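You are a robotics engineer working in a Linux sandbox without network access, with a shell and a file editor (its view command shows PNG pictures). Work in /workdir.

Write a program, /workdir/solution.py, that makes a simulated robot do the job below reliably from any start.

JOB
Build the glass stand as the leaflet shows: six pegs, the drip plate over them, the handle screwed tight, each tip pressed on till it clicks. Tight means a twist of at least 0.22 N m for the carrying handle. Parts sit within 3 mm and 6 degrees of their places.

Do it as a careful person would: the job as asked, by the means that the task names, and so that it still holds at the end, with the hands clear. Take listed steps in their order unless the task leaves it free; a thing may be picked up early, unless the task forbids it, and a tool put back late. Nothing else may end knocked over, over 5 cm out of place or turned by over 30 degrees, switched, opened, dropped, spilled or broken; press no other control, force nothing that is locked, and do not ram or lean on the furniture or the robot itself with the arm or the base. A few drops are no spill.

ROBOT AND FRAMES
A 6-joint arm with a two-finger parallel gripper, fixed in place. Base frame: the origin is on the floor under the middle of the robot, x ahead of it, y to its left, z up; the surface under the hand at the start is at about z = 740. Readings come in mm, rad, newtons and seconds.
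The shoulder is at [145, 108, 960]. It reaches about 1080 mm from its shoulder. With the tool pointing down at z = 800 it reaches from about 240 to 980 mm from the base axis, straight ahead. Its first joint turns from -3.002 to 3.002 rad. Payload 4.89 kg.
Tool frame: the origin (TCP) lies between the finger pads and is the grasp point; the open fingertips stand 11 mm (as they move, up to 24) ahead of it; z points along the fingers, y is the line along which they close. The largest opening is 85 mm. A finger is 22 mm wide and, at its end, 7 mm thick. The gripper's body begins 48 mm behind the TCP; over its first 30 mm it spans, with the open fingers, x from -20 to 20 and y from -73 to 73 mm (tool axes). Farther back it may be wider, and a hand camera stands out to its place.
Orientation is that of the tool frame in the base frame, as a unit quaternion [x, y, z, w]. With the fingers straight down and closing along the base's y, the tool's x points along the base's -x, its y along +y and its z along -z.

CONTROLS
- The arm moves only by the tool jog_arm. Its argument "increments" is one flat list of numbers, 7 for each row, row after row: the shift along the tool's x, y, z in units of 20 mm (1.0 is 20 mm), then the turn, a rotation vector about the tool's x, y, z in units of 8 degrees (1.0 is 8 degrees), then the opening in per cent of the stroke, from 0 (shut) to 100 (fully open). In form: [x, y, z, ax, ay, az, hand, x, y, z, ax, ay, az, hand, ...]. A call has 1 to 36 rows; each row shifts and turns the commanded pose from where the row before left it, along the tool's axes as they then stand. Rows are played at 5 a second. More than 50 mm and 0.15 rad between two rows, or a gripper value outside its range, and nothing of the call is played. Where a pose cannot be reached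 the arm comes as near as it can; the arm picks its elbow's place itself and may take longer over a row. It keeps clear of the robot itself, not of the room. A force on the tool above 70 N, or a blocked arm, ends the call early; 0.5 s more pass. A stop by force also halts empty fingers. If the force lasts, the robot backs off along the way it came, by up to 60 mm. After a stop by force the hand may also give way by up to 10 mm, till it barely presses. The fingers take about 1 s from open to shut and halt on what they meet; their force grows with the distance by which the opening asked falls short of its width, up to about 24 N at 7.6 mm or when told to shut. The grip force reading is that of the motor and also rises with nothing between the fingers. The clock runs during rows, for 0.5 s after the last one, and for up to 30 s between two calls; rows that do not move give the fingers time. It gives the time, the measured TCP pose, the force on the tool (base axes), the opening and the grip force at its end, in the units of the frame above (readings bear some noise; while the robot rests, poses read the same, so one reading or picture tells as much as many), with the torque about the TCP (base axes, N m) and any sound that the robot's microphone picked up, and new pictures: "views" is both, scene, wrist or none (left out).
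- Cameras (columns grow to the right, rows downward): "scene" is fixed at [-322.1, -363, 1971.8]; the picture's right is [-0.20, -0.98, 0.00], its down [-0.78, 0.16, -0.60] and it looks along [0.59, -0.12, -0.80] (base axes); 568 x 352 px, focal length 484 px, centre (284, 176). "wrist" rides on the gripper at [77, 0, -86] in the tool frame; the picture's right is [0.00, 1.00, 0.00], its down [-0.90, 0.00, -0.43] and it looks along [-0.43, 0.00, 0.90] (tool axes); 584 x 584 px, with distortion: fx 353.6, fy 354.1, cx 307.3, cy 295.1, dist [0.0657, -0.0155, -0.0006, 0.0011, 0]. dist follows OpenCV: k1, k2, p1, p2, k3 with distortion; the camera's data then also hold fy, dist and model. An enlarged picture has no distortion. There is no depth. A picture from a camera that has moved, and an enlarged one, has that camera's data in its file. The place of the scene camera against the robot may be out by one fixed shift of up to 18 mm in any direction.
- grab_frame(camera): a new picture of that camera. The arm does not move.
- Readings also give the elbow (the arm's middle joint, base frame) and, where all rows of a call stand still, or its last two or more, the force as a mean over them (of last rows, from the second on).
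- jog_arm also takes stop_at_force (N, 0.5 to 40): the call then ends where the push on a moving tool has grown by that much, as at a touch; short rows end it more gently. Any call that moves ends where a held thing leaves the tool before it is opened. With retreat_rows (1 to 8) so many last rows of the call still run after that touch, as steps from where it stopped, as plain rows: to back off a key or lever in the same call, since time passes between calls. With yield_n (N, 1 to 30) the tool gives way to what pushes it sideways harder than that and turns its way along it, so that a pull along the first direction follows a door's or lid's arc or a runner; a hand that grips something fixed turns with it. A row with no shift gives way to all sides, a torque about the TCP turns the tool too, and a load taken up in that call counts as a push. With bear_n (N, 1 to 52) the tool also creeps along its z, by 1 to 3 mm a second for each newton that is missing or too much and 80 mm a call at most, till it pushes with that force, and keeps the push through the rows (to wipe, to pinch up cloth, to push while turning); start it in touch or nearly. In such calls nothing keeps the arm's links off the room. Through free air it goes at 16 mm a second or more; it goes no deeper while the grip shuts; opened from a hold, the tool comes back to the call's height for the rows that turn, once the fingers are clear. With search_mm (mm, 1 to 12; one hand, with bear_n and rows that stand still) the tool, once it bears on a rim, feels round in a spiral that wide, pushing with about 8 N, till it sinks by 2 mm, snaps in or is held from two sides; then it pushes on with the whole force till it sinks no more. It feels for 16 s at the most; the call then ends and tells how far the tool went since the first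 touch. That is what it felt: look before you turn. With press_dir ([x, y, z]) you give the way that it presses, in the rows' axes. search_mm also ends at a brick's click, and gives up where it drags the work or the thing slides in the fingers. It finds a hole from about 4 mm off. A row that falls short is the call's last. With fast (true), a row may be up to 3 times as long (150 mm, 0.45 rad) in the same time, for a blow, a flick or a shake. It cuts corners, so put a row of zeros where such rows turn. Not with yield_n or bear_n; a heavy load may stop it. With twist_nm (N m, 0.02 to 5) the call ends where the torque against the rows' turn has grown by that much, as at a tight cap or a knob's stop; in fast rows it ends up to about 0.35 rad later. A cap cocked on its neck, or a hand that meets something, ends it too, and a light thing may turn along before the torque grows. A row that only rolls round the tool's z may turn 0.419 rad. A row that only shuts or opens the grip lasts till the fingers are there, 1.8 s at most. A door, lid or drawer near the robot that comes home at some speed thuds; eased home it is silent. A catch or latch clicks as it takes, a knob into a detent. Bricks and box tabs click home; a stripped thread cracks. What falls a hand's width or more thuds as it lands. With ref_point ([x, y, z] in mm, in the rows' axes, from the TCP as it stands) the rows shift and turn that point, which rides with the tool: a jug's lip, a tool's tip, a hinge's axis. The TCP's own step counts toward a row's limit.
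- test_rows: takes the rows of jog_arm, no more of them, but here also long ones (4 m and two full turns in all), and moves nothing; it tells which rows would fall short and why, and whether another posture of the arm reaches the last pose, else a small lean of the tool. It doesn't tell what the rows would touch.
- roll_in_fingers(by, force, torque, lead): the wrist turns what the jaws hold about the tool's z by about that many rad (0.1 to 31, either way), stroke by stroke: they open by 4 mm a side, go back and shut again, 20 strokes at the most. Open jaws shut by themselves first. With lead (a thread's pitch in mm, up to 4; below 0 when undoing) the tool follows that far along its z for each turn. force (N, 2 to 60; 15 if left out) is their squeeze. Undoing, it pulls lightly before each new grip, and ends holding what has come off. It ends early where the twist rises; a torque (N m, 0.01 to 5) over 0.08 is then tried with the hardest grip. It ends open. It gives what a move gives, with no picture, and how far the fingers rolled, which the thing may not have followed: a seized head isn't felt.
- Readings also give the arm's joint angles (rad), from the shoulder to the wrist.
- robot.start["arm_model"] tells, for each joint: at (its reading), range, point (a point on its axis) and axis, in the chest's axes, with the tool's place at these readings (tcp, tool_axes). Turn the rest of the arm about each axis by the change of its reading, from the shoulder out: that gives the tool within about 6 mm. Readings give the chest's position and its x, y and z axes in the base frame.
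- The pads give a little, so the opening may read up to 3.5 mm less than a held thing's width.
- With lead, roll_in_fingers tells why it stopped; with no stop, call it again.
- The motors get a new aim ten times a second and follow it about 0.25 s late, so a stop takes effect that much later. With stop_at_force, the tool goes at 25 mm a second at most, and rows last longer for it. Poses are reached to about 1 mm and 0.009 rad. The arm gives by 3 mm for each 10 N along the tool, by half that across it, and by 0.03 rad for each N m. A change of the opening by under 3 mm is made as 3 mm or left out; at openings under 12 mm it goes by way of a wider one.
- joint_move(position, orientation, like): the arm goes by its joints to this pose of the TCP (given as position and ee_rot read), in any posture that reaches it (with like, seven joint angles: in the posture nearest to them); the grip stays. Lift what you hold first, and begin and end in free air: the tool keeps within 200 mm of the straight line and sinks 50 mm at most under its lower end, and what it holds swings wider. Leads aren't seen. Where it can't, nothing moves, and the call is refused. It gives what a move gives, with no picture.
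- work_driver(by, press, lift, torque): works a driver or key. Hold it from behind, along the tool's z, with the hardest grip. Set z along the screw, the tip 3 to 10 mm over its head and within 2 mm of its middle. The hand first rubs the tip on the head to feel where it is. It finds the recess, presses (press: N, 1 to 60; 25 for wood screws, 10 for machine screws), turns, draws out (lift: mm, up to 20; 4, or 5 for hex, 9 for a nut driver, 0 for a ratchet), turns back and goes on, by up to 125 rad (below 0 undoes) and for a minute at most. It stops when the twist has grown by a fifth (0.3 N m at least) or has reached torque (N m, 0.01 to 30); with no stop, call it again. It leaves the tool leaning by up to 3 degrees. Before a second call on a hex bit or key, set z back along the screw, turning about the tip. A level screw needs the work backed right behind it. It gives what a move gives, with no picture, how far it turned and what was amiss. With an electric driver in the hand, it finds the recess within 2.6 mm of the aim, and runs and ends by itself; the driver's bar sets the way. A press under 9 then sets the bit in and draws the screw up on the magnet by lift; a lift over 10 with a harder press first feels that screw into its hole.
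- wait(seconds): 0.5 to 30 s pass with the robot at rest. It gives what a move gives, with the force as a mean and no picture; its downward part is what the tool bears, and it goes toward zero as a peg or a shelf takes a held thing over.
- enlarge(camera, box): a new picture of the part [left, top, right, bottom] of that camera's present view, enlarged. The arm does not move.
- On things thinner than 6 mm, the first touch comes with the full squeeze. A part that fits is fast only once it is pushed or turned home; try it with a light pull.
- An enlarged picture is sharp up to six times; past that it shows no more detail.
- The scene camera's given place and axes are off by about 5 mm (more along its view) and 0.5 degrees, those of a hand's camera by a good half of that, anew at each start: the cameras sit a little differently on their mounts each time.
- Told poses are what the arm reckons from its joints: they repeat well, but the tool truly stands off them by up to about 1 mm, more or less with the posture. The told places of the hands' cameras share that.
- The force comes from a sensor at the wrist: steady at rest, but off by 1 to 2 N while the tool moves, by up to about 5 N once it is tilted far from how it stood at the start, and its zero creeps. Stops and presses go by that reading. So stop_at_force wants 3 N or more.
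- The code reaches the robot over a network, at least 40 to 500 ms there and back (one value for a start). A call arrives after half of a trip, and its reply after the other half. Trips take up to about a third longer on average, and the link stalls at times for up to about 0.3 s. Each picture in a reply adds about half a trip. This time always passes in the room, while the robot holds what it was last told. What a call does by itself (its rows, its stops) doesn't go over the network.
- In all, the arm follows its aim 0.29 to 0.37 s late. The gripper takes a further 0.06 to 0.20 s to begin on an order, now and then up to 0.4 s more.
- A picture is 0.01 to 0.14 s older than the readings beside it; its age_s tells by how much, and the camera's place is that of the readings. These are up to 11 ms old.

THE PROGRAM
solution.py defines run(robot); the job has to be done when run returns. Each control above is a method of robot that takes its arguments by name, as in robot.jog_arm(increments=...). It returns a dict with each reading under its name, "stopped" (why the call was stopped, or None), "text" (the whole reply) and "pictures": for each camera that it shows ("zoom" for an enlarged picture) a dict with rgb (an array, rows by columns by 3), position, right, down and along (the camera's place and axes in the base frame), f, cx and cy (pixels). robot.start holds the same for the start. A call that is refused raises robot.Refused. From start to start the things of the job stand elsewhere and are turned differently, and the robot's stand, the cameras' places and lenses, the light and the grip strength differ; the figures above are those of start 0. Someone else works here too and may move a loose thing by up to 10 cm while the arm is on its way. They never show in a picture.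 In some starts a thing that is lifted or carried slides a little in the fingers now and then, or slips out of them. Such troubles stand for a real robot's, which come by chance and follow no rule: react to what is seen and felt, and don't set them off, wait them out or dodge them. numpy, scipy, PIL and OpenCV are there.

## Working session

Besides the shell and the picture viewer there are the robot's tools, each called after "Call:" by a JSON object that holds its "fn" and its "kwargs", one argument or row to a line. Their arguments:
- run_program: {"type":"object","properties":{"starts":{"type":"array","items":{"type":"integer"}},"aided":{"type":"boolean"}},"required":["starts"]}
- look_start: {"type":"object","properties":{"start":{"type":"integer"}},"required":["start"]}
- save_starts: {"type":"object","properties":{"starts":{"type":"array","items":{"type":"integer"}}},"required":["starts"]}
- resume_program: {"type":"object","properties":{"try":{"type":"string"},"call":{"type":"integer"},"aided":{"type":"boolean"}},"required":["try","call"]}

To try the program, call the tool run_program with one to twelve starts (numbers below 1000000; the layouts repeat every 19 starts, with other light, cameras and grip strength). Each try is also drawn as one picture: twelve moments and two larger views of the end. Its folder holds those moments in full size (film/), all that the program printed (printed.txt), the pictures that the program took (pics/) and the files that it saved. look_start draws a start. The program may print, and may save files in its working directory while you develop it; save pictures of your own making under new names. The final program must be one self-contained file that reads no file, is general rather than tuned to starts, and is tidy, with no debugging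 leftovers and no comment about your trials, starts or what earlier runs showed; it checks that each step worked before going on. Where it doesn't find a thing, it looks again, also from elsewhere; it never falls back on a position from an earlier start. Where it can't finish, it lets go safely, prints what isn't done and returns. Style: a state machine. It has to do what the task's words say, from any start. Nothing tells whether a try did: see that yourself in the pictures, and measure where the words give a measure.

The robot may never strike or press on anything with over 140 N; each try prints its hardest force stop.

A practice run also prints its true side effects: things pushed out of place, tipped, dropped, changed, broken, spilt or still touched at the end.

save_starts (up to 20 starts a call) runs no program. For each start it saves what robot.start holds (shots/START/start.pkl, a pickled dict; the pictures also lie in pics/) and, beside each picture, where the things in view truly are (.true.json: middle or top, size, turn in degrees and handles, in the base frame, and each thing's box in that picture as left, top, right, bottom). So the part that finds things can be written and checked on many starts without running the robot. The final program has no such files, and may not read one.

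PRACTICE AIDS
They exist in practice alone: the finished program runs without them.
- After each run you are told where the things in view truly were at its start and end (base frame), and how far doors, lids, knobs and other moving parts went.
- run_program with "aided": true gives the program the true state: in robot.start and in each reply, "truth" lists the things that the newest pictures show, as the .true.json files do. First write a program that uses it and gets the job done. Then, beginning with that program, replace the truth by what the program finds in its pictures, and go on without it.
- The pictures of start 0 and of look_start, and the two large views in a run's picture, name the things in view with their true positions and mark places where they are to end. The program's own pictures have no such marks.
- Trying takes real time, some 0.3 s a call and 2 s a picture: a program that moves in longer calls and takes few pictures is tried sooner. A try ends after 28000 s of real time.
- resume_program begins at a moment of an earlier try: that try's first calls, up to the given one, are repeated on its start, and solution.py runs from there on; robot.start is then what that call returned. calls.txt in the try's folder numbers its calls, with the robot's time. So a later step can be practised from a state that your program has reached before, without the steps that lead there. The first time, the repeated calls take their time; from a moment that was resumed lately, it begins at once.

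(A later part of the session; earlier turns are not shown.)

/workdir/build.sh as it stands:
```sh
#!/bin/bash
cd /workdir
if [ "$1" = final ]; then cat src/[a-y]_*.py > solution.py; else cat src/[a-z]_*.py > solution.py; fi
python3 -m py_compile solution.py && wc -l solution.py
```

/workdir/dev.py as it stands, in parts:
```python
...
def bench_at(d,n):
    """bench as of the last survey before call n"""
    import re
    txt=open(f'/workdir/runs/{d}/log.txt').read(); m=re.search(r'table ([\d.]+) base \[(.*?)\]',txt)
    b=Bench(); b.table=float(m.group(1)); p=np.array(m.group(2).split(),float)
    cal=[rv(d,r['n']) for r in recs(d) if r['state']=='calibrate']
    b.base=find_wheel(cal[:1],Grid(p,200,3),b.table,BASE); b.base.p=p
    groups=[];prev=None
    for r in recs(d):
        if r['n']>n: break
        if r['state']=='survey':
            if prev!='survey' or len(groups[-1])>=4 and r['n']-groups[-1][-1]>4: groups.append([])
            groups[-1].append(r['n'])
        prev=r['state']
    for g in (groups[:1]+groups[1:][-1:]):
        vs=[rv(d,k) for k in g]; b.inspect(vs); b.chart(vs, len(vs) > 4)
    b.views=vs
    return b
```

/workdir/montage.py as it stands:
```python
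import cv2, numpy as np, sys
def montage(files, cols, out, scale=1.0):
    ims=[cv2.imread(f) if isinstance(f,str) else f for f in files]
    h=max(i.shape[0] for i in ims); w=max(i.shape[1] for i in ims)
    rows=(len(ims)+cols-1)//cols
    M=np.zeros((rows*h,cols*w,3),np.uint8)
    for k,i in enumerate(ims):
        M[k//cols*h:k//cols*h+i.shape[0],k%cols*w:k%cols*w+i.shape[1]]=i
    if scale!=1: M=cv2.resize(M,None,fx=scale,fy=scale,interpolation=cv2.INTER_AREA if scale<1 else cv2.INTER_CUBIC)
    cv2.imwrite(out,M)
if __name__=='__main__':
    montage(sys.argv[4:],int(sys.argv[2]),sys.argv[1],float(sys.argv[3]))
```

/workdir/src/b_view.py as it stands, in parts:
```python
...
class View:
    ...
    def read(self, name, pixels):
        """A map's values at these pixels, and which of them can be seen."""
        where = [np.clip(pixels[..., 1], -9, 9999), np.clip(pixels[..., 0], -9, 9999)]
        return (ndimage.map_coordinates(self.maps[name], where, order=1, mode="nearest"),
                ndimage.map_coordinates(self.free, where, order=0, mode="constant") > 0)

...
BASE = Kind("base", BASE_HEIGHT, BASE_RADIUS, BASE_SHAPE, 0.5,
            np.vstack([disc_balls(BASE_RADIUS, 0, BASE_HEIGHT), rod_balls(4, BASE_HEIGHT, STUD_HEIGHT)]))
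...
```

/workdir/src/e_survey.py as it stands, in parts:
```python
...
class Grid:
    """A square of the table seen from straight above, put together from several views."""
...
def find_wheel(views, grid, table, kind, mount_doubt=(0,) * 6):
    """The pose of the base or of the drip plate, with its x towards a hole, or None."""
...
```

```bash
cd /workdir && cat src/f_plan.py
```

```text
# ---------------------------------------------------------------- what is where

class Bench:
    """What is known of the table and of how far the stand is built."""

    def __init__(self):
        self.table = NOMINAL_TABLE
        self.base = None
        self.leaflet = None
        self.holder = []
        self.loose = []
        self.missed = []
        self.free_spots = np.zeros((0, 2))
        self.fitted = {PEG: set(), PLATE: set(), HANDLE: set(), TIP: set()}
        self.tight = False
        self.clicked = set()

    def vacant(self, kind):
        return [place for place in range(6 if kind in (PEG, TIP) else 1) if place not in self.fitted[kind]]

    def needed(self):
        """The kind of part that the leaflet's next step takes, or None."""
        return next((kind for kind in self.fitted if self.vacant(kind)), None)

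    def seat(self, kind, place=0):
        """The pose of a part in the finished stand."""
        height = {PEG: PEG_FOOT, PLATE: PLATE_SEAT, HANDLE: HANDLE_SEAT, TIP: TIP_SEAT}[kind]
        return self.base @ Pose.upright(UP * height + (HOLES[place] if kind in (PEG, TIP) else 0))

    def misses(self, thing):
        """How often taking such a thing has failed at its place."""
        return sum(other.kind is thing.kind and apart(other.middle, thing.middle) < 12 for other in self.missed)

    def short_of(self, kind):
        """Whether fewer parts of a kind are known for sure than the stand still needs."""
        return sum(thing.kind is kind and self.misses(thing) < 2 for thing in self.loose) < len(self.vacant(kind))

    def obstacles(self, without=None):
        """Balls that fill everything on the table but one thing."""
        things = [thing for thing in self.loose if thing is not without]
        if self.base is not None:
            things.append(Thing(BASE, self.base))
            things += [Thing(kind, self.seat(kind, place)) for kind, places in self.fitted.items() for place in places]
        balls = [np.zeros((0, 4))] + [thing.balls for thing in things]
        if self.leaflet is not None:
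            balls.append(leaflet_balls(self.leaflet))
        if self.holder:
            balls.append(holder_balls(self.holder, self.table))
        return np.vstack(balls)

    def travel_floor(self):
        """The height that the hand and its load keep over: above what lies on the table, even if it was moved."""
        standing = any(thing.kind is HANDLE and thing.upright for thing in self.loose)
        return self.table + (HANDLE_LENGTH if standing else 2 * KNOB_RADIUS)

    def stand_shape(self):
        """What shows of the stand as far as it is built, in the base's frame."""
        def seated(kind, place, pieces):
            pose = self.base.inverse() @ self.seat(kind, place)
            return [replace(piece, points=pose.apply(piece.points), solid=False) for piece in pieces]

        rim, boss, *holes = BASE.shape
        if self.vacant(PLATE):
            pieces = [rim, boss] + [holes[place] for place in self.vacant(PEG)]
        else:
            pieces = [replace(rim, points=np.vstack([rim.points, PLATE.shape[0].points + UP * PLATE_SEAT]))]
        for place in self.fitted[PEG]:
            pieces += seated(TIP, place, TIP.shape) if place in self.fitted[TIP] else seated(PEG, place, PEG.shape[1:])
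        return pieces

    def follow_stand(self, views, error):
        """Follows a small shift of the stand, in views that err by about so much. Returns whether it is there."""
        pose, quality = fit_part(views, self.stand_shape(), self.base, (3, 3, 0, 0, 0, 0.03), spans=(12, 8, 5, 3, 2))
        if quality < 0.45:
            return False
        shift, spin = pose.p - self.base.p, wrap(pose.yaw - self.base.yaw)
        change = shift @ shift + (HOLE_CIRCLE * spin) ** 2
        gain = change / (change + error ** 2)
        self.base = Pose.upright(self.base.p + gain * shift, self.base.yaw + gain * spin)
        return True

    def find_stand(self, views):
        """Looks for the stand round its last place, with or without the plate on it. Returns whether it is found."""
        grid = Grid(self.base.p, 330, 3)
        pose = find_wheel(views, grid, self.table, BASE)
        if pose is None and not self.vacant(PEG):
            pose = find_wheel(views, grid, self.table + PLATE_SEAT, PLATE)
        if pose is not None:
            yaw = self.base.yaw + wrap(pose.yaw - self.base.yaw, SIXTH)
            self.base = Pose.upright(at_height(pose.p, self.table), yaw)
        return pose is not None

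    def inspect(self, views):
        """Tells from the views which parts are in the stand."""
        def shows(look, kind, place, *profile):
            return share(views, look, self.seat(kind, place).apply(lathe(*profile, count=12))) > 0.5

        def has_peg(place):
            seat = self.seat(PEG, place)
            pose, quality = fit_part(views, PEG.shape, seat, (1, 1, 0, 0.01, 0.01, 0), spans=(4, 3, 2))
            return quality > 0.45 and apart(pose.p, seat.p) < 2.5

        covered = shows("white", PLATE, 0, (45, PLATE_FLOOR), (65, PLATE_FLOOR))
        self.fitted[PLATE] = {0} if covered else set()
        if not covered:
            self.fitted[PEG] = set(filter(has_peg, range(6)))
        self.fitted[HANDLE] = {0} if covered and has_knob(views, self.seat(HANDLE)) else set()
        self.fitted[TIP] = {place for place in range(6) if shows("teal", TIP, place, (5, 14))}
        self.tight &= bool(self.fitted[HANDLE])
        self.clicked &= self.fitted[TIP]

    def chart(self, views, thorough):
        """Finds the leaflet, the loose parts and the free places on the table."""
        def hide(things):
            for view, thing in itertools.product(views, things):
                view.hide_part(thing.kind, thing.pose)

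        views = [view.copy() for view in views]
        grid = Grid(self.base.p, 620, 2.5)
        wood, inside = find_wood(views, grid, self.table)
        allowed = (inside > 0) & (grid.distance(self.base.p) > BASE_RADIUS + 2) & (grid.distance((0, 0)) < REACH)
        self.loose = []
        plate = find_wheel(views, grid, self.table, PLATE) if self.vacant(PLATE) else None
        if plate is not None:
            self.loose.append(Thing(PLATE, plate))
            allowed &= grid.distance(plate.p) > PLATE_RADIUS + 2
            wood |= grid.distance(plate.p) < PLATE_RADIUS + 12
        leaflet = find_leaflet(views, grid, self.table, allowed & ~wood, self.base.p)
        self.leaflet = self.leaflet if leaflet is None else leaflet
        for view in views if self.leaflet is not None else ():
            view.hide(self.leaflet.reshape(-1, 3))
        hide([Thing(TIP, self.seat(TIP, place)) for place in self.fitted[TIP]])
        handles = find_handles(views, grid, self.table, allowed) if self.vacant(HANDLE) else []
        handles = sorted(handles, key=self.misses)[:1]
        hide(handles)
        self.loose += handles + find_tips(views, grid, self.table, allowed)
        pegs = find_standing_pegs(views, grid, self.table, allowed) if self.vacant(PEG) else []
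        self.loose += pegs
        self.note_holder([peg.pose.p for peg in pegs])
        if thorough and self.short_of(PEG):
            hide(pegs + [Thing(PEG, self.seat(PEG, place)) for place in self.fitted[PEG]])
            self.loose += find_lying_pegs(views, grid, self.table, allowed & (inside > 15))
        roomy = (ndimage.distance_transform_edt(wood) * grid.cell > 45) & (inside > 90)
        self.free_spots = np.column_stack([axis[::12, ::12][roomy[::12, ::12]] for axis in (grid.x, grid.y)])

    def note_holder(self, places):
        """The pegs' holder is wood like the table, so it is known by the pegs that stand in it side by side."""
        paired = [place for place in places if any(abs(apart(place, other) - HOLDER_PITCH) < 4 for other in places)]
        if any(all(apart(place, known) > 6 for known in self.holder) for place in paired):
            self.holder = paired


# ---------------------------------------------------------------- how parts are taken

MOST_TILT = 1.4


def yaws_at(place, step=math.pi / 12, first=0.0):
    """Yaws a step apart, over all that the wrist may be wound to above a place."""
    middle = first + step * round((bearing(place) - first) / step)
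    return [middle + step * k for k in range(-math.ceil(3.6 / step), 1 + math.ceil(3.6 / step))]


def lowest(tool, boxes):
    return float((tool.apply(boxes[:, 0])[:, 2] - boxes[:, 1] @ np.abs(tool.R[2])).min())


@dataclass(frozen=True)
class Grip:
    """How a part is taken: where on its axis, how deep on the pads, with what widths, and from how high up."""
    height: float
    depth: float
    width: float
    opening: float
    hover: float

    def stance(self, pose, floor, yaw, tilt=0.0, bank=0.0):
        """The stance for this grip, drawn back as far as the fingertips need to stay above the floor."""
        stance = Stance(pose.at(self.height), yaw, tilt, bank)
        stance = stance.shifted(-self.depth * stance.pose.axis)
        sunk = floor + 2.5 - min(lowest(stance.pose, hand_boxes(width)[:2]) for width in (self.width, self.opening))
        return stance.shifted(max(0.0, sunk) * (UP - math.tan(bank) * heading(yaw + math.pi / 2)))

    def can_stand(self, tilt):
        """Whether the hand clears the table once it has turned a lying part, taken at this tilt, upright."""
        tool = Stance(UP * self.height, 0, tilt - math.copysign(math.pi / 2, tilt)).pose
        return lowest(Pose(tool.at(-self.depth), tool.R), hand_boxes(self.opening)[4:]) > 8


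UPRIGHT_GRIPS = {PEG: Grip(123, 0, 10, 28, 45), PLATE: Grip(15, 15, 36, 60, 130),
                 HANDLE: Grip(KNOB_MIDDLE, 7, 36, 60, 55), TIP: Grip(9, 18, 25, 44, 50)}
UPRIGHT_TILTS = {PEG: (0,), PLATE: (0, 0.45, -0.45), HANDLE: (0, 0.45, -0.45), TIP: (0, 0.2, -0.2, 0.4, -0.4)}
SIDE_GRIPS = {PEG: [Grip(height, 18, 10, 30, 110) for height in (85, 98, 72, 110)],
              HANDLE: [Grip(height, 14, 14, 34, 110) for height in (85, 72, 98, 110, 60)],
              TIP: [Grip(9, 19, 25, 44, 60)]}


def grasps(thing, table):
    """The ways to take a thing, as (grip, stance, drawback).

    A lying part is taken at a slant, so that it can be stood up; failing that, from straight above.
    """
    kind, pose, grip = thing.kind, thing.pose, UPRIGHT_GRIPS[thing.kind]
    if thing.upright:
        floor = pose.p[2] + (PLATE_FLOOR if kind is PLATE else 0)
        yaws = yaws_at(pose.p, SIXTH, pose.yaw + SIXTH / 2) if kind is PLATE else yaws_at(pose.p)
        return [(grip, grip.stance(pose, floor, yaw, tilt), 40 * abs(tilt))
                for tilt in UPRIGHT_TILTS[kind] for yaw in yaws]
    ways, banks = [], (0, 0.3, -0.3) if kind is HANDLE else (0,)
    for (order, grip), side, slant, bank in itertools.product(enumerate(SIDE_GRIPS[kind]), (1, -1),
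                                                              (0.52, 0.35, 0.7, 0), banks):
        if not slant or grip.can_stand(side * slant):
            drawback = order + (10 * abs(slant - 0.55) if slant else 30) + 4 * (side < 0) + 30 * abs(bank)
            ways += [(grip, grip.stance(pose, table, yaw, side * slant, bank), drawback)
                     for yaw in yaws_at(pose.p, 2 * math.pi, bearing(side * pose.axis))]
    return ways


def upright_tilt(hold):
    """How far the hand must tilt to hold a part upright."""
    return math.atan2(hold.axis[0], -hold.axis[2])


def placing(hold, foot, yaw):
    """The stance that has a held part's foot at a place: the part upright or, where that can't be done, level."""
    tilt = upright_tilt(hold)
    if abs(tilt) > MOST_TILT:
        tilt -= math.copysign(math.pi / 2, tilt)
    return Stance(foot - Stance(UP, yaw, tilt).pose.R @ hold.p, yaw, tilt)


# ---------------------------------------------------------------- how to get round it

MARGIN, CEILING = 15.0, 520.0


def ball_gap(some, others):
    if not len(some) or not len(others):
        return math.inf
    return float((cdist(some[:, :3], others[:, :3]) - some[:, 3:] - others[:, 3]).min())


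def hand_gap(tool, boxes, balls):
    near = balls[np.linalg.norm(balls[:, :3] - tool.at(-60), axis=1) < 170 + balls[:, 3]]
    local = tool.inverse().apply(near[:, :3])
    outside = np.linalg.norm(np.maximum(np.abs(local[:, None] - boxes[:, 0]) - boxes[:, 1], 0), axis=2)
    return float((outside - near[:, 3:]).min(initial=math.inf))


class Planner:
    """Picks stances and routes that keep the hand, the wrist and the load clear."""

    def __init__(self, linkage, bench):
        self.linkage, self.bench = linkage, bench
        self.failed = []

    def arm_gaps(self, stances, balls):
        """For each stance, the room between the arm's links and the balls, the table or the open hand."""
        reached, links = self.linkage.solve(stances)
        tall, hand = balls[balls[:, 2] > links[..., 2].min() - 100], hand_boxes(STROKE)
        gaps = [min(ball_gap(arm, tall), hand_gap(stance.pose, hand, arm[:15])) for stance, arm in zip(stances, links)]
        gaps = np.minimum(gaps, links[..., 2].min(1) - LINK_RADIUS - self.bench.table)
        return np.where(reached, gaps, -math.inf)

    def failures(self, stance):
        return sum(np.linalg.norm(other.p - stance.p) < 8 and np.linalg.norm(other.angles - stance.angles) < 0.1
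                   for other in self.failed)

    def rank(self, options, width, yaw, hover, without=None):
        """Of (stance, drawback) pairs, the stances that the hand can come down to from hover, the best first."""
        if not options:
            return []
        boxes, balls, scored = hand_boxes(width), self.bench.obstacles(without), []
        below, above = (self.arm_gaps([stance.raised(lift) for stance, _ in options], balls) for lift in (0, hover))
        for (stance, drawback), gap in zip(options, np.minimum(below, above)):
            gap = min(gap, 16, lowest(stance.pose, boxes[4:]) - self.bench.table)
            for lift in range(0, 200, 20):
                if gap > 2:
                    gap = min(gap, hand_gap(stance.raised(lift).pose, boxes, balls))
            if gap > 2:
                scored.append((gap - drawback - 1.5 * abs(stance.yaw - yaw) - 5 * self.failures(stance), stance))
        return [stance for _, stance in sorted(scored, key=lambda entry: -entry[0])]

    def ways_to_take(self, thing, yaw):
        """The (grip, stance) pairs for which there is room, the best first."""
        ways = grasps(thing, self.bench.table)
        grips, some = {stance: grip for grip, stance, _ in ways}, ways[0][0]
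        ranked = self.rank([way[1:] for way in ways], some.opening, yaw, some.hover, without=thing)
        return [(grips[stance], stance) for stance in ranked]

    def places_to_leave(self, thing, hold, away):
        """Where a held part can be put, at least so far away, to be taken again with ease: (foot, yaw, drawback)."""
        bench, kind, level = self.bench, thing.kind, abs(upright_tilt(hold)) > MOST_TILT
        room = 60 + kind.length / 2 if level else max(70, kind.radius + 12)
        shadows, grip = bench.obstacles() * [1, 1, 0, 1], UPRIGHT_GRIPS[kind]
        spots = [at_height(spot, bench.table + level * kind.radius) for spot in bench.free_spots
                 if np.linalg.norm(spot) > 480 and apart(spot, thing.middle) > away
                 and ball_gap(np.array([[*spot, 0, 0]]), shadows) > room]
        if not spots:
            return []
        above = [Stance(spot + UP * (grip.height + grip.hover) + 30 * heading(bearing(spot)), bearing(spot))
                 for spot in spots]
        spots = sorted(itertools.compress(spots, self.linkage.solve(above)[0]), key=lambda s: apart(s, thing.middle))
        places = []
        for spot in spots[::max(1, min(3, len(spots) // 20))][:24]:
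            for yaw in yaws_at(spot, math.pi / 6):
                tool = placing(hold, spot, yaw).pose
                inward = -tool.axis @ heading(bearing(spot))
                if inward < 0.1 and np.linalg.norm(tool.at(-250)[:2]) > 400:
                    foot = spot - at_height(tool.R @ hold.axis, 0) * kind.length / 2
                    places.append((foot, yaw, apart(spot, thing.middle) / 60 + 3 * inward))
        return places

    def route(self, start, goal, width, load):
        """The lowest way up, straight across and down to the goal that is clear, or None.

        The load is given as balls in the tool frame.
        """
        boxes, balls, floor = hand_boxes(width), self.bench.obstacles(), self.bench.travel_floor()

        def least_height(stance):
            for z in np.arange(floor, self.bench.table + CEILING, 15):
                tool = stance.at_height(z).pose
                carried = moved(load, tool)
                bottom = min(lowest(tool, boxes), (carried[:, 2] - carried[:, 3]).min(initial=math.inf))
                high = balls[balls[:, 2] + balls[:, 3] > bottom - MARGIN - 1]
                if bottom > floor + MARGIN and min(hand_gap(tool, boxes, high), ball_gap(carried, high)) > MARGIN:
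                    return z
            return math.inf

        def heights_above(end):
            heights = end.p[2] + np.arange(0, 400, 15)
            return heights[self.linkage.solve([end.at_height(z) for z in heights])[0] | (heights == end.p[2])]

        line = [start] + start.line_to(goal.at_height(start.p[2]), 15, 0.12)
        least = np.array([least_height(stance) for stance in line])
        for first, last in sorted(itertools.product(heights_above(start), heights_above(goal)),
                                  key=lambda ends: sum(ends) + max(ends) / 2):
            heights = np.linspace(first, last, len(line))
            if (heights >= least).all():
                tight = self.arm_gaps([stance.at_height(z) for stance, z in zip(line, heights)], balls) < MARGIN
                if not tight[1:].any():
                    return [start.at_height(first), goal.at_height(last), goal]
                least[1:][tight[1:]] = heights[1:][tight[1:]] + 10
        return None
```

```bash
cd /workdir && cat src/g_job.py src/z_dev.py
```

```text
# ---------------------------------------------------------------- the job

class State(Enum):
    LOCATE = "locate"
    CALIBRATE = "calibrate"
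    SURVEY = "survey"
    CHOOSE = "choose"
    FETCH = "fetch"
    SET_DOWN = "set_down"
    SET_PEG = "set_peg"
    SET_PLATE = "set_plate"
    SET_HANDLE = "set_handle"
    TIGHTEN = "tighten"
    SET_TIP = "set_tip"
    PRESS_HOME = "press_home"
    RECOVER = "recover"
    LEAVE = "leave"
    END = "end"


@dataclass(frozen=True)
class Step:
    """How a part goes into the stand.

    A light push leaves it at rest above its seat, give or take the slack. It begins to enter at
    entry above that, and it is measured at hover above that. The hand may tilt by so much.
    """
    state: State
    rest: float
    slack: float
    entry: float
    hover: float
    tilt: float


STEPS = {PEG: Step(State.SET_PEG, 0, 5, PEG_SPIGOT, 25, MOST_TILT),
         PLATE: Step(State.SET_PLATE, 0, 4, PEG_TOP - PLATE_SEAT, 15, 0.2),
         HANDLE: Step(State.SET_HANDLE, THREAD_LENGTH, 3.5, STUD_HEIGHT - HANDLE_SEAT - THREAD_LENGTH, 25, 0.2),
         TIP: Step(State.SET_TIP, 6, 6, PEG_TOP - TIP_SEAT - 6, 45, 0.6)}
OVERVIEW = 360.0
GRIP_GIVE, ARM_GIVE = 7.0, 0.3
TIGHT_ENOUGH, TIGHT_AIM = 0.3, 0.42
MOST_TROUBLES = 20


class Job:
    """The state machine. Each state is a method that returns the next state or raises Trouble."""

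    def __init__(self, robot):
        self.arm = Arm(robot)
        self.bench = Bench()
        self.planner = Planner(self.arm.linkage, self.bench)
        self.calibrated = False
        self.surveyed_for = None
        self.target = None
        self.held = self.hold = self.grip = self.taken_at = None
        self.tried = []
        self.troubles = 0

    def run(self):
        state = State.LOCATE
        while state is not State.END:
            try:
                state = getattr(self, state.value)()
            except (Trouble, ValueError, self.arm.robot.Refused) as trouble:
                print(f"{state.value}: {trouble}")
                state = self.after_trouble(state)
        self.report()

    def after_trouble(self, state):
        """Notes what was tried, so that something else is tried next, and picks the next state."""
        self.troubles += 1
        self.planner.failed += self.tried
        self.tried = []
        if state is State.FETCH:
            self.bench.missed.append(replace(self.target))
        if state is State.LEAVE:
            return State.END
        return State.RECOVER if self.troubles < MOST_TROUBLES else State.LEAVE

    def report(self):
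        bench = self.bench
        left = [f"{len(bench.vacant(kind))} x {kind.name}" for kind in STEPS if bench.vacant(kind)]
        if bench.fitted[HANDLE] and not bench.tight:
            left.append("screwing the handle tight")
        if bench.fitted[TIP] - bench.clicked:
            left.append(f"pressing home {len(bench.fitted[TIP] - bench.clicked)} x tip")
        print("Not done: " + ", ".join(left) + "." if left else "The glass stand is built.")

    # Moves that the states share.

    def travel(self, stances, hover=0.0, opening=None):
        """Goes to hover above the first of these stances to which there is a clear way, and returns that one."""
        arm = self.arm
        load = moved(self.held.kind.balls, self.hold) if self.held else np.zeros((0, 4))
        for stance in stances[:12]:
            self.tried.append(stance)
            route = self.planner.route(arm.stance, stance.raised(hover), max(arm.width, opening or 0), load)
            if route and arm.can_follow(route + [stance, stance.raised(-20)]):
                if opening is not None and opening != arm.opening:
                    arm.move(route.pop(0))
                    arm.opening = opening
                arm.move(*route, pace=0.5 if self.held else 1.0)
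                return stance
        raise NoWay("there is no clear way")

    def view_from(self, place, height, yaw):
        """A view from above a place or, if that is out of reach, from near it."""
        stance = Stance(at_height(place, self.bench.table + height), yaw)
        self.travel([stance.shifted(by * heading(bearing(place))) for by in (0, -50, 50, -110, 110, 180)],
                    opening=STROKE)
        return self.arm.look()

    def views_from(self, stations):
        """The views from those of some (place, height, yaw) to which there is a way."""
        views = []
        for station in stations:
            with contextlib.suppress(NoWay):
                views.append(self.view_from(*station))
        if not views:
            raise Trouble("there is no way to a place to look from")
        return views

    def rise(self):
        self.arm.move(self.arm.stance.at_height(max(self.arm.stance.p[2], self.bench.table + OVERVIEW)))

    def touch(self, top):
        """Feels with shut fingers for a top near this point, and returns how much higher it is."""
        arm, expected = self.arm, top + UP * fingertip(0)
        options = [(Stance(expected + 8 * UP, yaw), 0) for yaw in yaws_at(top)]
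        arm.settle(self.travel(self.planner.rank(options, 0, arm.stance.yaw, 7), 7, opening=0).raised(7), np.zeros(3))
        if not arm.feel(expected[2] - 12, force=4, step=2):
            raise Trouble("the fingers felt nothing where they should")
        return arm.tool.p[2] - expected[2]

    def push_to_click(self, seated):
        """Pushes ever harder on a tip, which is home at this height of the TCP, and eases off again."""
        arm, clicks = self.arm, self.arm.clicks
        for force in (15, 24, 34):
            goal = arm.stance.at_height(seated - ARM_GIVE * force)
            arm.play(arm.stance.line_to(goal, 2, 1) + [goal] * 2)
            if arm.clicks > clicks or arm.tool.p[2] < seated + 1.5:
                break
        arm.move(arm.stance.at_height(arm.tool.p[2]))

    def holding(self):
        return self.held is not None and self.arm.width > self.grip.width - GRIP_GIVE

    def check_hold(self):
        if not self.holding():
            raise Trouble(f"the {self.held.kind.name} has left the fingers")

    def let_go(self, opening=None):
        self.arm.set_opening(opening or self.grip.opening)
        self.arm.resume()
        self.held = None

    def look_at_hold(self):
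        """Measures how the part sits in the fingers. Returns the view and how far its foot had moved."""
        self.check_hold()
        kind, view, expected = self.held.kind, self.arm.look(), self.arm.tool @ self.hold
        doubt = {PLATE: (3, 3, 3, 0.03, 0.03, 0.05), TIP: (3, 0.5, 2, 0, 0, 0)}.get(kind, (2, 0.5, 3, 0.005, 0.05, 0))
        pose, quality = fit_part([view], kind.shape, expected, doubt, self.grip.height, (12, 8, 5, 3, 2))
        if quality < 0.8 * kind.least_fit:
            raise Trouble(f"the {kind.name} is not seen in the fingers as it was taken")
        self.hold = self.arm.tool.inverse() @ pose
        view.hide_part(kind, pose)
        return view, np.linalg.norm(pose.p - expected.p)

    def bring(self, options, hover):
        """Carries the part to hover above the best of some (foot, yaw, drawback), and measures it there.

        Returns the chosen foot, the yaw and the last view.
        """
        stances = [(placing(self.hold, foot, yaw), drawback) for foot, yaw, drawback in options]
        chosen = self.travel(self.planner.rank(stances, self.grip.opening, self.arm.stance.yaw, hover), hover)
        foot = chosen.pose.apply(self.hold.p)
        for _ in range(3):
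            view, slide = self.look_at_hold()
            if slide < 5:
                break
            self.arm.move(placing(self.hold, foot, chosen.yaw).raised(hover), pace=0.5)
        return foot, chosen.yaw, view

    def lower(self, stance, step, insist):
        """Lowers the part to this stance, and returns whether it got there.

        Once it has entered, or if told to insist, it is pushed harder and the way is felt for.
        """
        arm = self.arm
        arm.settle(stance.raised(step.entry + 5), self.hold.p)
        for force, search in ((5, 0), (12, 0), (5, 3), (20, 0)):
            if search:
                arm.bear(12, search_mm=search)
                arm.resume()
            met = arm.feel(stance.p[2] - step.slack - 5, force, step=3)
            self.check_hold()
            if not met:
                raise Trouble(f"the {self.held.kind.name} met no seat")
            above = arm.tool.p[2] - stance.p[2]
            if above < step.slack:
                return True
            if above > step.entry - 4 and not insist:
                break
        return False

    def plate_yaw(self):
        """A yaw at which the held plate's holes are over the pegs."""
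        return self.bench.base.yaw - (Stance(UP, 0).pose @ self.hold).yaw

    def insert(self, place, yaws):
        """Carries the part above its seat, measures both and lowers it; where it snags, it measures anew.

        yaws are the (yaw, drawback) pairs to choose from. Returns the stance that it was lowered to.
        """
        bench, kind = self.bench, self.held.kind
        step = STEPS[kind]
        for attempt in range(4):
            expected = bench.seat(kind, place).at(step.rest)
            _, yaw, view = self.bring([(expected, *choice) for choice in yaws], step.entry + step.hover)
            if kind is PLATE:
                yaw += wrap(self.plate_yaw() - yaw, SIXTH)
            elif not bench.follow_stand([view], error=0.5):
                raise Trouble("the stand is no longer where it was")
            foot = bench.seat(kind, place).at(step.rest)
            stance = placing(self.hold, foot, yaw)
            if apart(foot, expected) < 5 and self.lower(stance, step, insist=attempt > 1):
                bench.fitted[kind].add(place)
                return stance
        raise Trouble(f"the {kind.name} did not go down to its seat")

    def ways_to_take(self, thing):
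        return self.planner.ways_to_take(thing, self.arm.stance.yaw)

    def approach(self, thing):
        """Hovers over a thing and measures it, till it stays where it was seen. Returns the grip and the stance."""
        for _ in range(3):
            ways, before = self.ways_to_take(thing), thing.pose
            if not ways:
                raise Trouble(f"there is no room to take the {thing.kind.name}")
            chosen = self.travel([stance for _, stance in ways], ways[0][0].hover, ways[0][0].opening)
            grip = next(grip for grip, stance in ways if stance is chosen)
            pose, quality = fit_resting([self.arm.look()], thing.kind, before, (14, 8, 5, 3, 2))
            if quality < thing.kind.least_fit:
                raise Trouble(f"the {thing.kind.name} is no longer where it was seen")
            thing.pose = pose
            if apart(pose.at(grip.height), before.at(grip.height)) < 4 and pose.axis @ before.axis > 0.97:
                return grip, min((stance for other, stance, _ in grasps(thing, self.bench.table) if other == grip),
                                 key=lambda stance: np.abs(stance.angles - chosen.angles).sum())
        raise Trouble(f"the views of the {thing.kind.name} do not agree")

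    def reach_round(self, thing, stance):
        """Lowers the open fingers round a thing. The force reading is rough, so it takes two stops to give up."""
        for _ in range(2):
            if not self.arm.feel(stance.p[2], step=5) or self.arm.tool.p[2] < stance.p[2] + 3:
                return
        raise Trouble(f"the fingers met something on their way to the {thing.kind.name}")

    def close_on(self, thing, grip):
        """Shuts the fingers on a thing and checks by their width that they hold it."""
        arm = self.arm
        arm.set_opening(0)
        if not -GRIP_GIVE < arm.width - grip.width < 2:
            raise Trouble(f"the fingers closed to {arm.width:.1f} mm on the {thing.kind.name}")
        self.held, self.grip, self.hold = thing, grip, arm.tool.inverse() @ thing.pose
        if thing.kind is not PLATE:
            axis = unit(self.hold.axis * [1, 0, 1])
            self.hold = Pose(self.hold.at(grip.height) * [1, 0, 1] - axis * grip.height,
                             np.column_stack([np.cross([0, 1, 0], axis), [0, 1, 0], axis]))

    def take_knob(self, yaw):
        arm, grip = self.arm, UPRIGHT_GRIPS[HANDLE]
        handle = Thing(HANDLE, self.bench.seat(HANDLE))
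        stance = Stance(handle.pose.at(grip.height + grip.depth + 2), yaw)
        if apart(arm.stance.p, stance.p) > 6 or arm.opening != grip.opening:
            self.travel([stance], grip.hover, grip.opening)
            self.reach_round(handle, stance)
        arm.settle(stance, np.zeros(3))
        self.close_on(handle, grip)

    def screw(self, yaw):
        """Turns the held handle to this yaw or till it bites, and then in small steps. Returns the twist reached."""
        arm, rest, most = self.arm, self.arm.twist, 0.0
        bitten = arm.play(arm.stance.line_to(replace(arm.stance, yaw=yaw), 1, 0.2), bear_n=4, twist_nm=0.15)
        arm.resume()
        for _ in range(12 if bitten else 0):
            arm.play([replace(arm.stance, yaw=arm.stance.yaw - 0.05)] * 2)
            most = max(most, arm.twist - rest)
            if most > TIGHT_AIM:
                break
        return most

    def put_back(self):
        """Sets down what the fingers still hold, if it can be done where it was taken, opens them and rises."""
        arm, origin, self.taken_at = self.arm, self.taken_at, None
        arm.resume()
        if self.holding():
            if origin:
                arm.settle(self.travel([origin], 45).raised(25), np.zeros(3))
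            arm.feel(self.bench.table, step=3)
            if origin and self.held.kind is PEG and self.held.upright and arm.tool.p[2] > origin.p[2] + 8:
                arm.bear(12, search_mm=4)
                arm.resume()
        self.let_go(max(arm.opening, min(arm.width + 18, STROKE)))
        self.rise()

    # The states.

    def locate(self):
        """Finds the base from above, first where the scene camera suggests it."""
        bench = self.bench
        bench.base = None
        self.rise()
        scene = self.arm.look("scene")
        hints = disc_spots([scene], Grid((300, 0), 900, 6), "dark", BASE_RADIUS, bench.table + BASE_HEIGHT)
        places = [hint for hint in hints if 350 < np.linalg.norm(hint) < 900]
        for place in places + [600 * heading(angle) for angle in (-0.7, -1.4, 0, 0.7, 1.4)]:
            with contextlib.suppress(NoWay):
                view = self.view_from(place, OVERVIEW, bearing(place))
                bench.base = find_wheel([view], Grid(place, 400, 3), bench.table, BASE)
            if bench.base is not None:
                return State.CALIBRATE
        raise Trouble("the base was not found")

    def calibrate(self):
        """Feels the base's height, and fits its place and the camera's seat to views from all round."""
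        arm, bench = self.arm, self.bench
        centre, ahead = bench.base.p, bearing(bench.base.p)
        stations = (1.7, 60, 300), (1.7, 0, 180), (-2.0, 0, 180), (-2.0, 60, 300), (0, 0, 180)
        views = self.views_from((centre + back * heading(ahead + yaw), height, ahead + yaw)
                                for yaw, back, height in stations)
        table = bench.table + self.touch(centre + 45 * heading(ahead) + UP * BASE_HEIGHT)
        pose, quality = fit_part(views, BASE.shape, Pose(at_height(centre, table), bench.base.R), (5, 5, 0, 0, 0, 0.05),
                                 spans=(12, 8, 5, 3, 2), mount_doubt=(2.5, 2.5, 4, 0.004, 0.004, 0.004))
        if quality < 0.6:
            raise Trouble("the views of the base do not agree")
        bench.table, bench.base, arm.mount, self.calibrated = table, pose, views[0].mount, True
        return State.SURVEY

    def survey(self):
        """Looks over the table and the stand; while something is missing, from further places too."""
        bench, views, found = self.bench, [], False
        ahead, reach = bearing(bench.base.p), np.linalg.norm(bench.base.p[:2])
        rounds = [[(reach - 30, angle, 1) for angle in (0.42, 0.08, -0.26, -0.6)],
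                  [(reach + 90, angle, -1) for angle in (-0.5, -0.15, 0.2, 0.55)],
                  [(reach - 170, angle, 1) for angle in (0.8, 0.25, -0.35, -0.95)]]
        for stations in rounds:
            views += self.views_from((radius * heading(ahead + angle), OVERVIEW, ahead + angle + way * math.pi / 2)
                                     for radius, angle, way in stations)
            found = bench.follow_stand(views, error=3) or bench.find_stand(views)
            if found:
                bench.inspect(views)
                bench.chart(views, thorough=stations is not rounds[0])
                if not any(bench.short_of(kind) for kind in STEPS):
                    break
        if not found:
            raise Trouble("the stand was not found")
        self.surveyed_for = bench.needed()
        return State.CHOOSE

    def choose(self):
        """Picks the next part by the leaflet's order or, if there is no room to take one, a tip that is in the way."""
        bench, kind, self.tried = self.bench, self.bench.needed(), []
        if bench.fitted[HANDLE] and not bench.tight:
            return State.TIGHTEN
        if kind is not self.surveyed_for:
            return State.SURVEY
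        if kind is None:
            return State.PRESS_HOME if bench.fitted[TIP] - bench.clicked else State.LEAVE
        parts = sorted((thing for thing in bench.loose if thing.kind is kind),
                       key=lambda thing: (bench.misses(thing), not thing.upright, apart(thing.middle, bench.base.p)))
        if not parts:
            raise Trouble(f"no {kind.name} was found")
        tips = [thing for thing in bench.loose if thing.kind is TIP and apart(thing.middle, parts[0].middle) < 100]
        self.target = next(filter(self.ways_to_take, parts + tips), parts[0])
        return State.FETCH

    def fetch(self):
        """Takes the chosen part."""
        arm, thing = self.arm, self.target
        grip, stance = self.approach(thing)
        arm.settle(stance.raised(min(grip.hover, 42)), UP * grip.depth)
        self.reach_round(thing, stance)
        self.close_on(thing, grip)
        self.bench.loose.remove(thing)
        self.taken_at = stance
        if thing.kind is self.bench.needed() and abs(upright_tilt(self.hold)) < STEPS[thing.kind].tilt:
            return STEPS[thing.kind].state
        return State.SET_DOWN

    def set_down(self):
        """Leaves the part at a free place: out of the way, or where it can be taken as its step needs."""
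        arm, bench, kind = self.arm, self.bench, self.held.kind
        away = 0 if kind is bench.needed() else 200
        foot, yaw, _ = self.bring(self.planner.places_to_leave(self.held, self.hold, away), 45)
        stance = placing(self.hold, foot, yaw)
        arm.move(stance.raised(12), pace=0.5)
        if not arm.feel(stance.p[2] - 10, force=4, step=2) or arm.tool.p[2] > stance.p[2] + 8:
            raise Trouble(f"the {kind.name} did not come down on the table")
        self.check_hold()
        left = stance.pose @ self.hold
        bench.loose.append(Thing(kind, Pose.upright(foot, left.yaw) if left.lean < 0.5 else Pose.along(foot, left.axis)))
        self.let_go(max(self.grip.opening, UPRIGHT_GRIPS[kind].opening))
        return State.CHOOSE

    def set_peg(self):
        bench = self.bench
        place = max(bench.vacant(PEG), key=lambda place: apart(bench.seat(PEG, place).p, self.taken_at.p))
        self.insert(place, [(yaw, 0) for yaw in yaws_at(bench.base.p)])
        self.let_go()
        return State.CHOOSE

    def set_plate(self):
        self.insert(0, [(yaw, 0) for yaw in yaws_at(self.bench.base.p, SIXTH, self.plate_yaw())])
        self.let_go()
        return State.CHOOSE

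    def set_handle(self):
        centre = self.bench.base.p
        self.insert(0, [(yaw, 0) for yaw in yaws_at(centre) if yaw > bearing(centre) + 1])
        self.taken_at = None
        return State.TIGHTEN

    def tighten(self):
        """Turns the handle stroke by stroke till it is tight, and feels whether it is down."""
        bench = self.bench
        swing = self.arm.reply["joint angles"][0] if self.held else bearing(bench.base.p) - 0.25
        self.taken_at = None
        for _ in range(9):
            if self.held is None:
                self.take_knob(swing + 2.6)
            twist = self.screw(swing - 2.3)
            self.let_go()
            if twist > TIGHT_ENOUGH:
                break
        else:
            raise Trouble("the handle does not get tight")
        if self.touch(bench.seat(HANDLE).at(HANDLE_LENGTH)) > 3:
            raise Trouble("the handle is not down on the plate")
        bench.tight = True
        return State.CHOOSE

    def set_tip(self):
        arm, bench, clicks = self.arm, self.bench, self.arm.clicks
        place = max(bench.vacant(TIP), key=lambda place: np.linalg.norm(bench.seat(TIP, place).p[:2]))
        seat = bench.seat(TIP, place).p
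        outward = bearing(seat - bench.base.p)
        stance = self.insert(place, [(yaw, 4 * abs(wrap(yaw - outward))) for yaw in yaws_at(seat)])
        self.taken_at = None
        self.push_to_click(stance.p[2] - STEPS[TIP].rest)
        self.let_go()
        if arm.clicks > clicks:
            bench.clicked.add(place)
        return State.CHOOSE

    def press_home(self):
        """Presses with shut fingers on a tip that is on its peg but was not heard to click."""
        bench = self.bench
        place = min(bench.fitted[TIP] - bench.clicked)
        top = bench.seat(TIP, place).at(TIP_HEIGHT)
        self.touch(top)
        self.push_to_click(top[2] + fingertip(0))
        if self.arm.tool.p[2] > top[2] + fingertip(0) + 2.5:
            raise Trouble("a tip does not go home")
        bench.clicked.add(place)
        return State.CHOOSE

    def recover(self):
        self.put_back()
        return State.SURVEY if self.calibrated else State.LOCATE

    def leave(self):
        self.put_back()
        return State.END


def run(robot):
    Job(robot).run()


# ================= DEV ONLY =================
import pickle, traceback, time
np.set_printoptions(suppress=True, precision=2, linewidth=200)
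LOG = open('log.txt', 'w', buffering=1)
def log(*a): print(*a, file=LOG)
class Spy:
    def __init__(s, r): s.r = r; s.start = r.start; s.Refused = r.Refused; s.n = 0; s.truth = None; s.clock = 0; s.rec = []
    def __getattr__(s, name):
        def call(**k):
            s.n += 1
            o = getattr(s.r, name)(**k)
            s.clock = o.get('clock', s.clock)
            skip = ('clock','position','ee_rot','contact_force','wrist_torque','grip_width','gripper_force','joint angles','elbow','chest','joints allow','truth','mean force')
            txt = ' ; '.join(l for l in o['text'].split('\n') if not l.startswith(skip))[:330]
            opts = {a: b for a, b in k.items() if a not in ('increments', 'press_dir')}
            if name == 'jog_arm':
                log(f"  #{s.n} [{s.clock}] {len(k['increments'])//7}r g{k['increments'][-1]:.0f} {opts or ''} p{o['position']} F{o['contact_force']} Tz{o['wrist_torque'][2]} w{o['grip_width']} j6 {o['joint angles'][-1]} {txt.replace('the commanded pose now lies on the row','').replace('the force on the tool changed by as much as was asked','touch')}")
            elif name == 'test_rows':
                if 'would fall short' in o['text'][:20]: log(f"  #{s.n} TEST {txt}")
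            elif name == 'grab_frame':
                s.truth = o.get('truth'); log(f"  #{s.n} pic")
                pic = dict(o['pictures'][k['camera']]); pic.pop('rgb'); s.rec.append(dict(n=s.n, cam=k['camera'], pic=pic, truth=s.truth, p=JOB.arm.tool.p, R=JOB.arm.tool.R, w=JOB.arm.width, mount=JOB.arm.mount, state=STATE[0], hold=None if JOB.held is None else (JOB.held.kind.name, JOB.hold.p, JOB.hold.R)))
            else: log(f"  #{s.n} {name} {opts} {txt}")
            return o
        return call
NAMES = {PEG: 'chrome peg', PLATE: 'drip plate', HANDLE: 'carrying handle', TIP: 'peg tip', BASE: 'glass stand base'}
STATE = ['']
def near(kind, pose):
    T = [t for t in SPY.truth or [] if t['name'] == NAMES[kind]]
    if not T: return ''
    c = pose.at(31 if kind is BASE else kind.length / 2); t = min(T, key=lambda t: np.linalg.norm(c - t['centre']))
    return f"err{c - t['centre']} tilt {math.degrees(pose.lean):.1f}/{t['tilt']}"
def wrap_state(name):
    f = getattr(Job, name)
    def g(self):
        STATE[0] = name; t = time.process_time()
        if name != 'choose': log(f"== {name} #{SPY.n} [{SPY.clock}]", self.target.kind.name + str(self.target.middle.round()) if name == 'fetch' else '')
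        try: r = f(self)
        except Trouble as e: log('!! TROUBLE', name, e); raise
        except SPY.Refused as e: log('!! REFUSED', name, e); raise
        b = self.bench
        if name == 'calibrate': log('  table', round(b.table, 2), 'base', b.base.p, near(BASE, b.base), 'mount', self.arm.mount[:3], self.arm.mount[3:] * 1000)
        if name == 'survey': log('  fitted', {k.name: sorted(v) for k, v in b.fitted.items()}, 'loose', [(t.kind.name, *t.middle.round().astype(int).tolist(), round(math.degrees(t.pose.lean))) for t in b.loose], 'missing', [k.name for k in STEPS if b.short_of(k)], 'base', b.base.p, near(BASE, b.base), 'cpu', round(time.process_time() - t, 1))
        return r
    setattr(Job, name, g)
for st in State:
    if st is not State.END: wrap_state(st.value)
_fit = fit_part
def fit_part(views, pieces, guess, *a, **k):
    pose, q = _fit(views, pieces, guess, *a, **k)
    kind = next((kd for kd in NAMES if kd.shape is pieces), None)
    if STATE[0] not in ('survey', 'locate'):
        h = JOB.arm.tool.inverse() @ pose
        log(f"  fit {kind.name if kind else '?'} q{q:.2f} d{pose.p - guess.p} tool{h.p} ax{h.axis[:2] * 1000}", near(kind, pose) if kind else '')
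    return pose, q
DROPS = []
STOP = None
_travel = Job.travel; COUNT = {}
def travel(self, stances, hover=0.0, opening=None):
    if self.held is not None and self.held is not COUNT.get('last') and stances:
        COUNT['last'] = self.held; name = self.held.kind.name; COUNT[name] = COUNT.get(name, 0) + 1
        for nm, nth, lift, part, tilt in DROPS:
            if nm == name and nth == COUNT[name]:
                arm = self.arm; arm.move(arm.stance.raised(lift), pace=0.5)
                if part or tilt: arm.move(replace(arm.stance.shifted(at_height(stances[0].p - arm.stance.p, 0) * part), tilt=arm.stance.tilt + tilt), pace=0.5)
                arm.set_opening(self.grip.width + 12); arm.move(arm.stance.raised(40)); arm.set_opening(0); log('TEST DROP', nm, nth, lift, part, tilt)
                raise Trouble('test drop')
    return _travel(self, stances, hover, opening)
Job.travel = travel
_choose = Job.choose
def choose(self):
    if STOP and not self.bench.vacant(STOP) and self.surveyed_for is not STOP: return State.END
    return _choose(self)
Job.choose = choose
#EXP
def run(robot):
    global JOB, SPY
    SPY = Spy(robot); JOB = Job(SPY)
    try: JOB.run()
    except Exception: traceback.print_exc(); log(traceback.format_exc())
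    finally: pickle.dump(SPY.rec, open('rec.pkl', 'wb'))
    log('END troubles', JOB.troubles, 'calls', SPY.n, 'clock', SPY.clock, 'cpu', round(time.process_time()))
```

```bash
cd /workdir && ./build.sh && python3 - <<'E'
import re
s=open('dev.py').read()
s=s.replace("b.base=find_wheel(cal[:1],Grid(p,200,3),b.table,BASE); b.base.p=p","b.base=next(x for x in (find_wheel([v],Grid(p,200,3),b.table,BASE) for v in cal[::-1]) if x is not None); b.base.p=p")
open('dev.py','w').write(s)
E
nproc; time python3 mc.py 'drip plate' 12
```

```text
1757 solution.py
2
drip plate Counter({'ok': 225, 'sok': 3})
real	0m11.524s
user	0m21.274s
sys	0m1.069s
```

```bash
cd /workdir && time python3 mc.py 'drip plate' 60; time python3 mc.py handle 30; time python3 mc.py tip 40; time python3 mc.py lyingtip 12
```

```text
drip plate Counter({'ok': 1120, 'sok': 20})
handle Counter({'sok': 526, 'ok': 30, 'lsok': 7, 'NOROOM': 6, 'NOPLACE': 1})
0 handle 10 NOROOM [ 590. -367.  760.] 695 137 11
0 handle 22 NOPLACE216/27 [ 658. -417.  760.] 780 171 11
3 handle 8 NOROOM [ 659. -375.  760.] 758 130 14
5 handle 29 NOROOM [ 479. -373.  759.] 607 125 9
11 handle 11 NOROOM [ 617. -234.  758.] 660 127 11
11 handle 26 NOROOM [ 625. -233.  758.] 668 129 12
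11 handle 27 NOROOM [ 603. -233.  758.] 647 127 11
tip Counter({'ok': 755, 'NOROOM': 4, 'NOWAY': 1})
1 tip 4 NOROOM [ 594. -739.  751.] 948 315 12
1 tip 23 NOROOM [ 564. -689.  751.] 890 261 9
4 tip 5 NOROOM [ 424. -959.  750.] 1048 471 157
4 tip 32 NOROOM [ 454. -947.  750.] 1050 454 159
18 tip 29 NOWAY [ 489. -778.  751.] 919 350 12
lyingtip Counter({'sok': 113, 'lllLOOP': 41, 'NOROOM': 33, 'lsok': 31, 'llsok': 10})
0 lyingtip 0 NOROOM [ 383. -557.  752.] 676 144 24
0 lyingtip 1 lllLOOP [ 284. -549.  752.] 618 227 66
0 lyingtip 11 lllLOOP [ 370. -810.  752.] 890 367 46
1 lyingtip 4 NOROOM [ 588. -748.  753.] 952 323 21
1 lyingtip 6 NOROOM [ 552. -566.  753.] 791 137 17
1 lyingtip 8 NOROOM [ 454. -557.  753.] 719 148 22
1 lyingtip 9 lllLOOP [ 477. -766.  753.] 902 339 39
1 lyingtip 11 lllLOOP [ 531. -698.  753.] 877 267 36
2 lyingtip 3 lllLOOP [ 442. -301.  753.] 534 206 86
2 lyingtip 6 lllLOOP [ 312. -572.  753.] 652 274 84
2 lyingtip 8 NOROOM [ 357. -501.  753.] 615 211 9
3 lyingtip 1 lllLOOP [ 239. -683.  752.] 724 393 79
3 lyingtip 3 lllLOOP [ 380. -446.  752.] 586 186 66
3 lyingtip 6 NOROOM [ 611. -602.  752.] 858 144 24
3 lyingtip 7 lllLOOP [ 266. -597.  752.] 654 327 99
4 lyingtip 1 lllLOOP [ 445. -824.  752.] 936 335 59
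4 lyingtip 5 NOROOM [ 433. -955.  752.] 1048 465 156
4 lyingtip 6 NOROOM [ 471. -828.  752.] 953 334 80
4 lyingtip 10 NOROOM [ 275. -706.  752.] 757 328 15
5 lyingtip 9 NOROOM [ 285. -478.  753.] 557 280 17
5 lyingtip 10 lllLOOP [ 280. -650.  753.] 707 339 52
6 lyingtip 0 lllLOOP [ 336. -625.  752.] 709 182 31
6 lyingtip 5 lllLOOP [ 286. -658.  752.] 718 241 41
6 lyingtip 6 lllLOOP [ 611. -624.  752.] 874 147 26
6 lyingtip 10 NOROOM [ 499. -673.  752.] 838 138 17
7 lyingtip 0 NOROOM [ 457. -566.  752.] 728 154 18
7 lyingtip 4 NOROOM [ 336. -439.  752.] 553 193 19
7 lyingtip 7 NOROOM [ 402. -411.  752.] 575 128 9
7 lyingtip 11 lllLOOP [ 143. -814.  752.] 826 545 200
8 lyingtip 0 lllLOOP [ 351. -685.  752.] 770 343 45
8 lyingtip 2 lllLOOP [ 418. -743.  752.] 852 386 55
8 lyingtip 6 NOROOM [ 392. -472.  752.] 614 132 12
8 lyingtip 7 lllLOOP [ 295. -238.  752.] 379 204 80
8 lyingtip 9 lllLOOP [ 299. -416.  752.] 512 170 26
9 lyingtip 0 lllLOOP [ 393. -407.  752.] 566 172 52
9 lyingtip 1 lllLOOP [ 358. -760.  752.] 840 420 63
9 lyingtip 2 lllLOOP [ 500. -799.  752.] 942 409 131
9 lyingtip 7 NOROOM [ 441. -470.  752.] 644 144 24
9 lyingtip 9 lllLOOP [ 394. -464.  752.] 609 185 53
10 lyingtip 6 NOROOM [ 477. -364.  752.] 600 133 13
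10 lyingtip 8 NOROOM [ 356. -621.  752.] 715 259 17
10 lyingtip 11 NOROOM [ 519. -810.  752.] 961 347 101
11 lyingtip 0 lllLOOP [ 698. -482.  752.] 848 158 37
11 lyingtip 7 NOROOM [ 459. -365.  752.] 587 140 19
11 lyingtip 9 NOROOM [ 599. -498.  752.] 779 139 19
11 lyingtip 10 lllLOOP [ 724. -451.  752.] 853 155 34
12 lyingtip 2 NOROOM [ 259. -582.  752.] 637 300 15
12 lyingtip 3 lllLOOP [ 480. -666.  752.] 821 272 32
12 lyingtip 10 lllLOOP [ 230. -332.  752.] 404 272 74
12 lyingtip 11 lllLOOP [ 397. -728.  752.] 829 347 49
13 lyingtip 4 lllLOOP [ 418. -215.  752.] 470 194 27
13 lyingtip 8 lllLOOP [ 219. -530.  752.] 573 306 63
13 lyingtip 9 lllLOOP [ 227. -546.  752.] 592 307 57
13 lyingtip 11 NOROOM [ 456. -262.  752.] 526 136 17
14 lyingtip 0 lllLOOP [ 232. -522.  752.] 571 357 125
14 lyingtip 2 NOROOM [ 495. -644.  752.] 813 260 18
14 lyingtip 11 NOROOM [ 552. -523.  752.] 760 130 10
15 lyingtip 4 NOROOM [ 308. -667.  752.] 735 326 19
15 lyingtip 5 lllLOOP [ 311. -634.  752.] 706 305 40
15 lyingtip 6 NOROOM [ 488. -809.  752.] 945 352 18
15 lyingtip 9 lllLOOP [ 692. -621.  752.] 930 202 15
16 lyingtip 0 lllLOOP [ 489. -711.  752.] 863 326 47
16 lyingtip 1 NOROOM [ 611. -532.  752.] 810 146 26
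16 lyingtip 2 lllLOOP [ 386. -489.  752.] 623 202 40
16 lyingtip 3 NOROOM [ 493. -534.  752.] 727 157 15
16 lyingtip 4 lllLOOP [ 666. -565.  752.] 873 199 21
16 lyingtip 7 lllLOOP [ 663. -573.  752.] 876 204 20
16 lyingtip 11 NOROOM [ 506. -516.  752.] 722 136 16
17 lyingtip 5 lllLOOP [ 271. -568.  752.] 629 357 69
18 lyingtip 1 lllLOOP [ 121. -779.  753.] 788 485 140
18 lyingtip 2 NOROOM [ 193. -673.  753.] 701 360 18
18 lyingtip 5 NOROOM [ 460. -780.  753.] 906 350 29
18 lyingtip 9 NOROOM [ 386. -689.  753.] 789 269 22
18 lyingtip 11 lllLOOP [ 474. -202.  753.] 515 229 108
real	0m36.085s
user	1m6.705s
sys	0m4.549s

real	2m37.333s
user	5m1.905s
sys	0m1.369s

real	1m20.100s
user	2m31.730s
sys	0m1.869s

real	1m18.125s
user	2m33.883s
sys	0m0.834s
```

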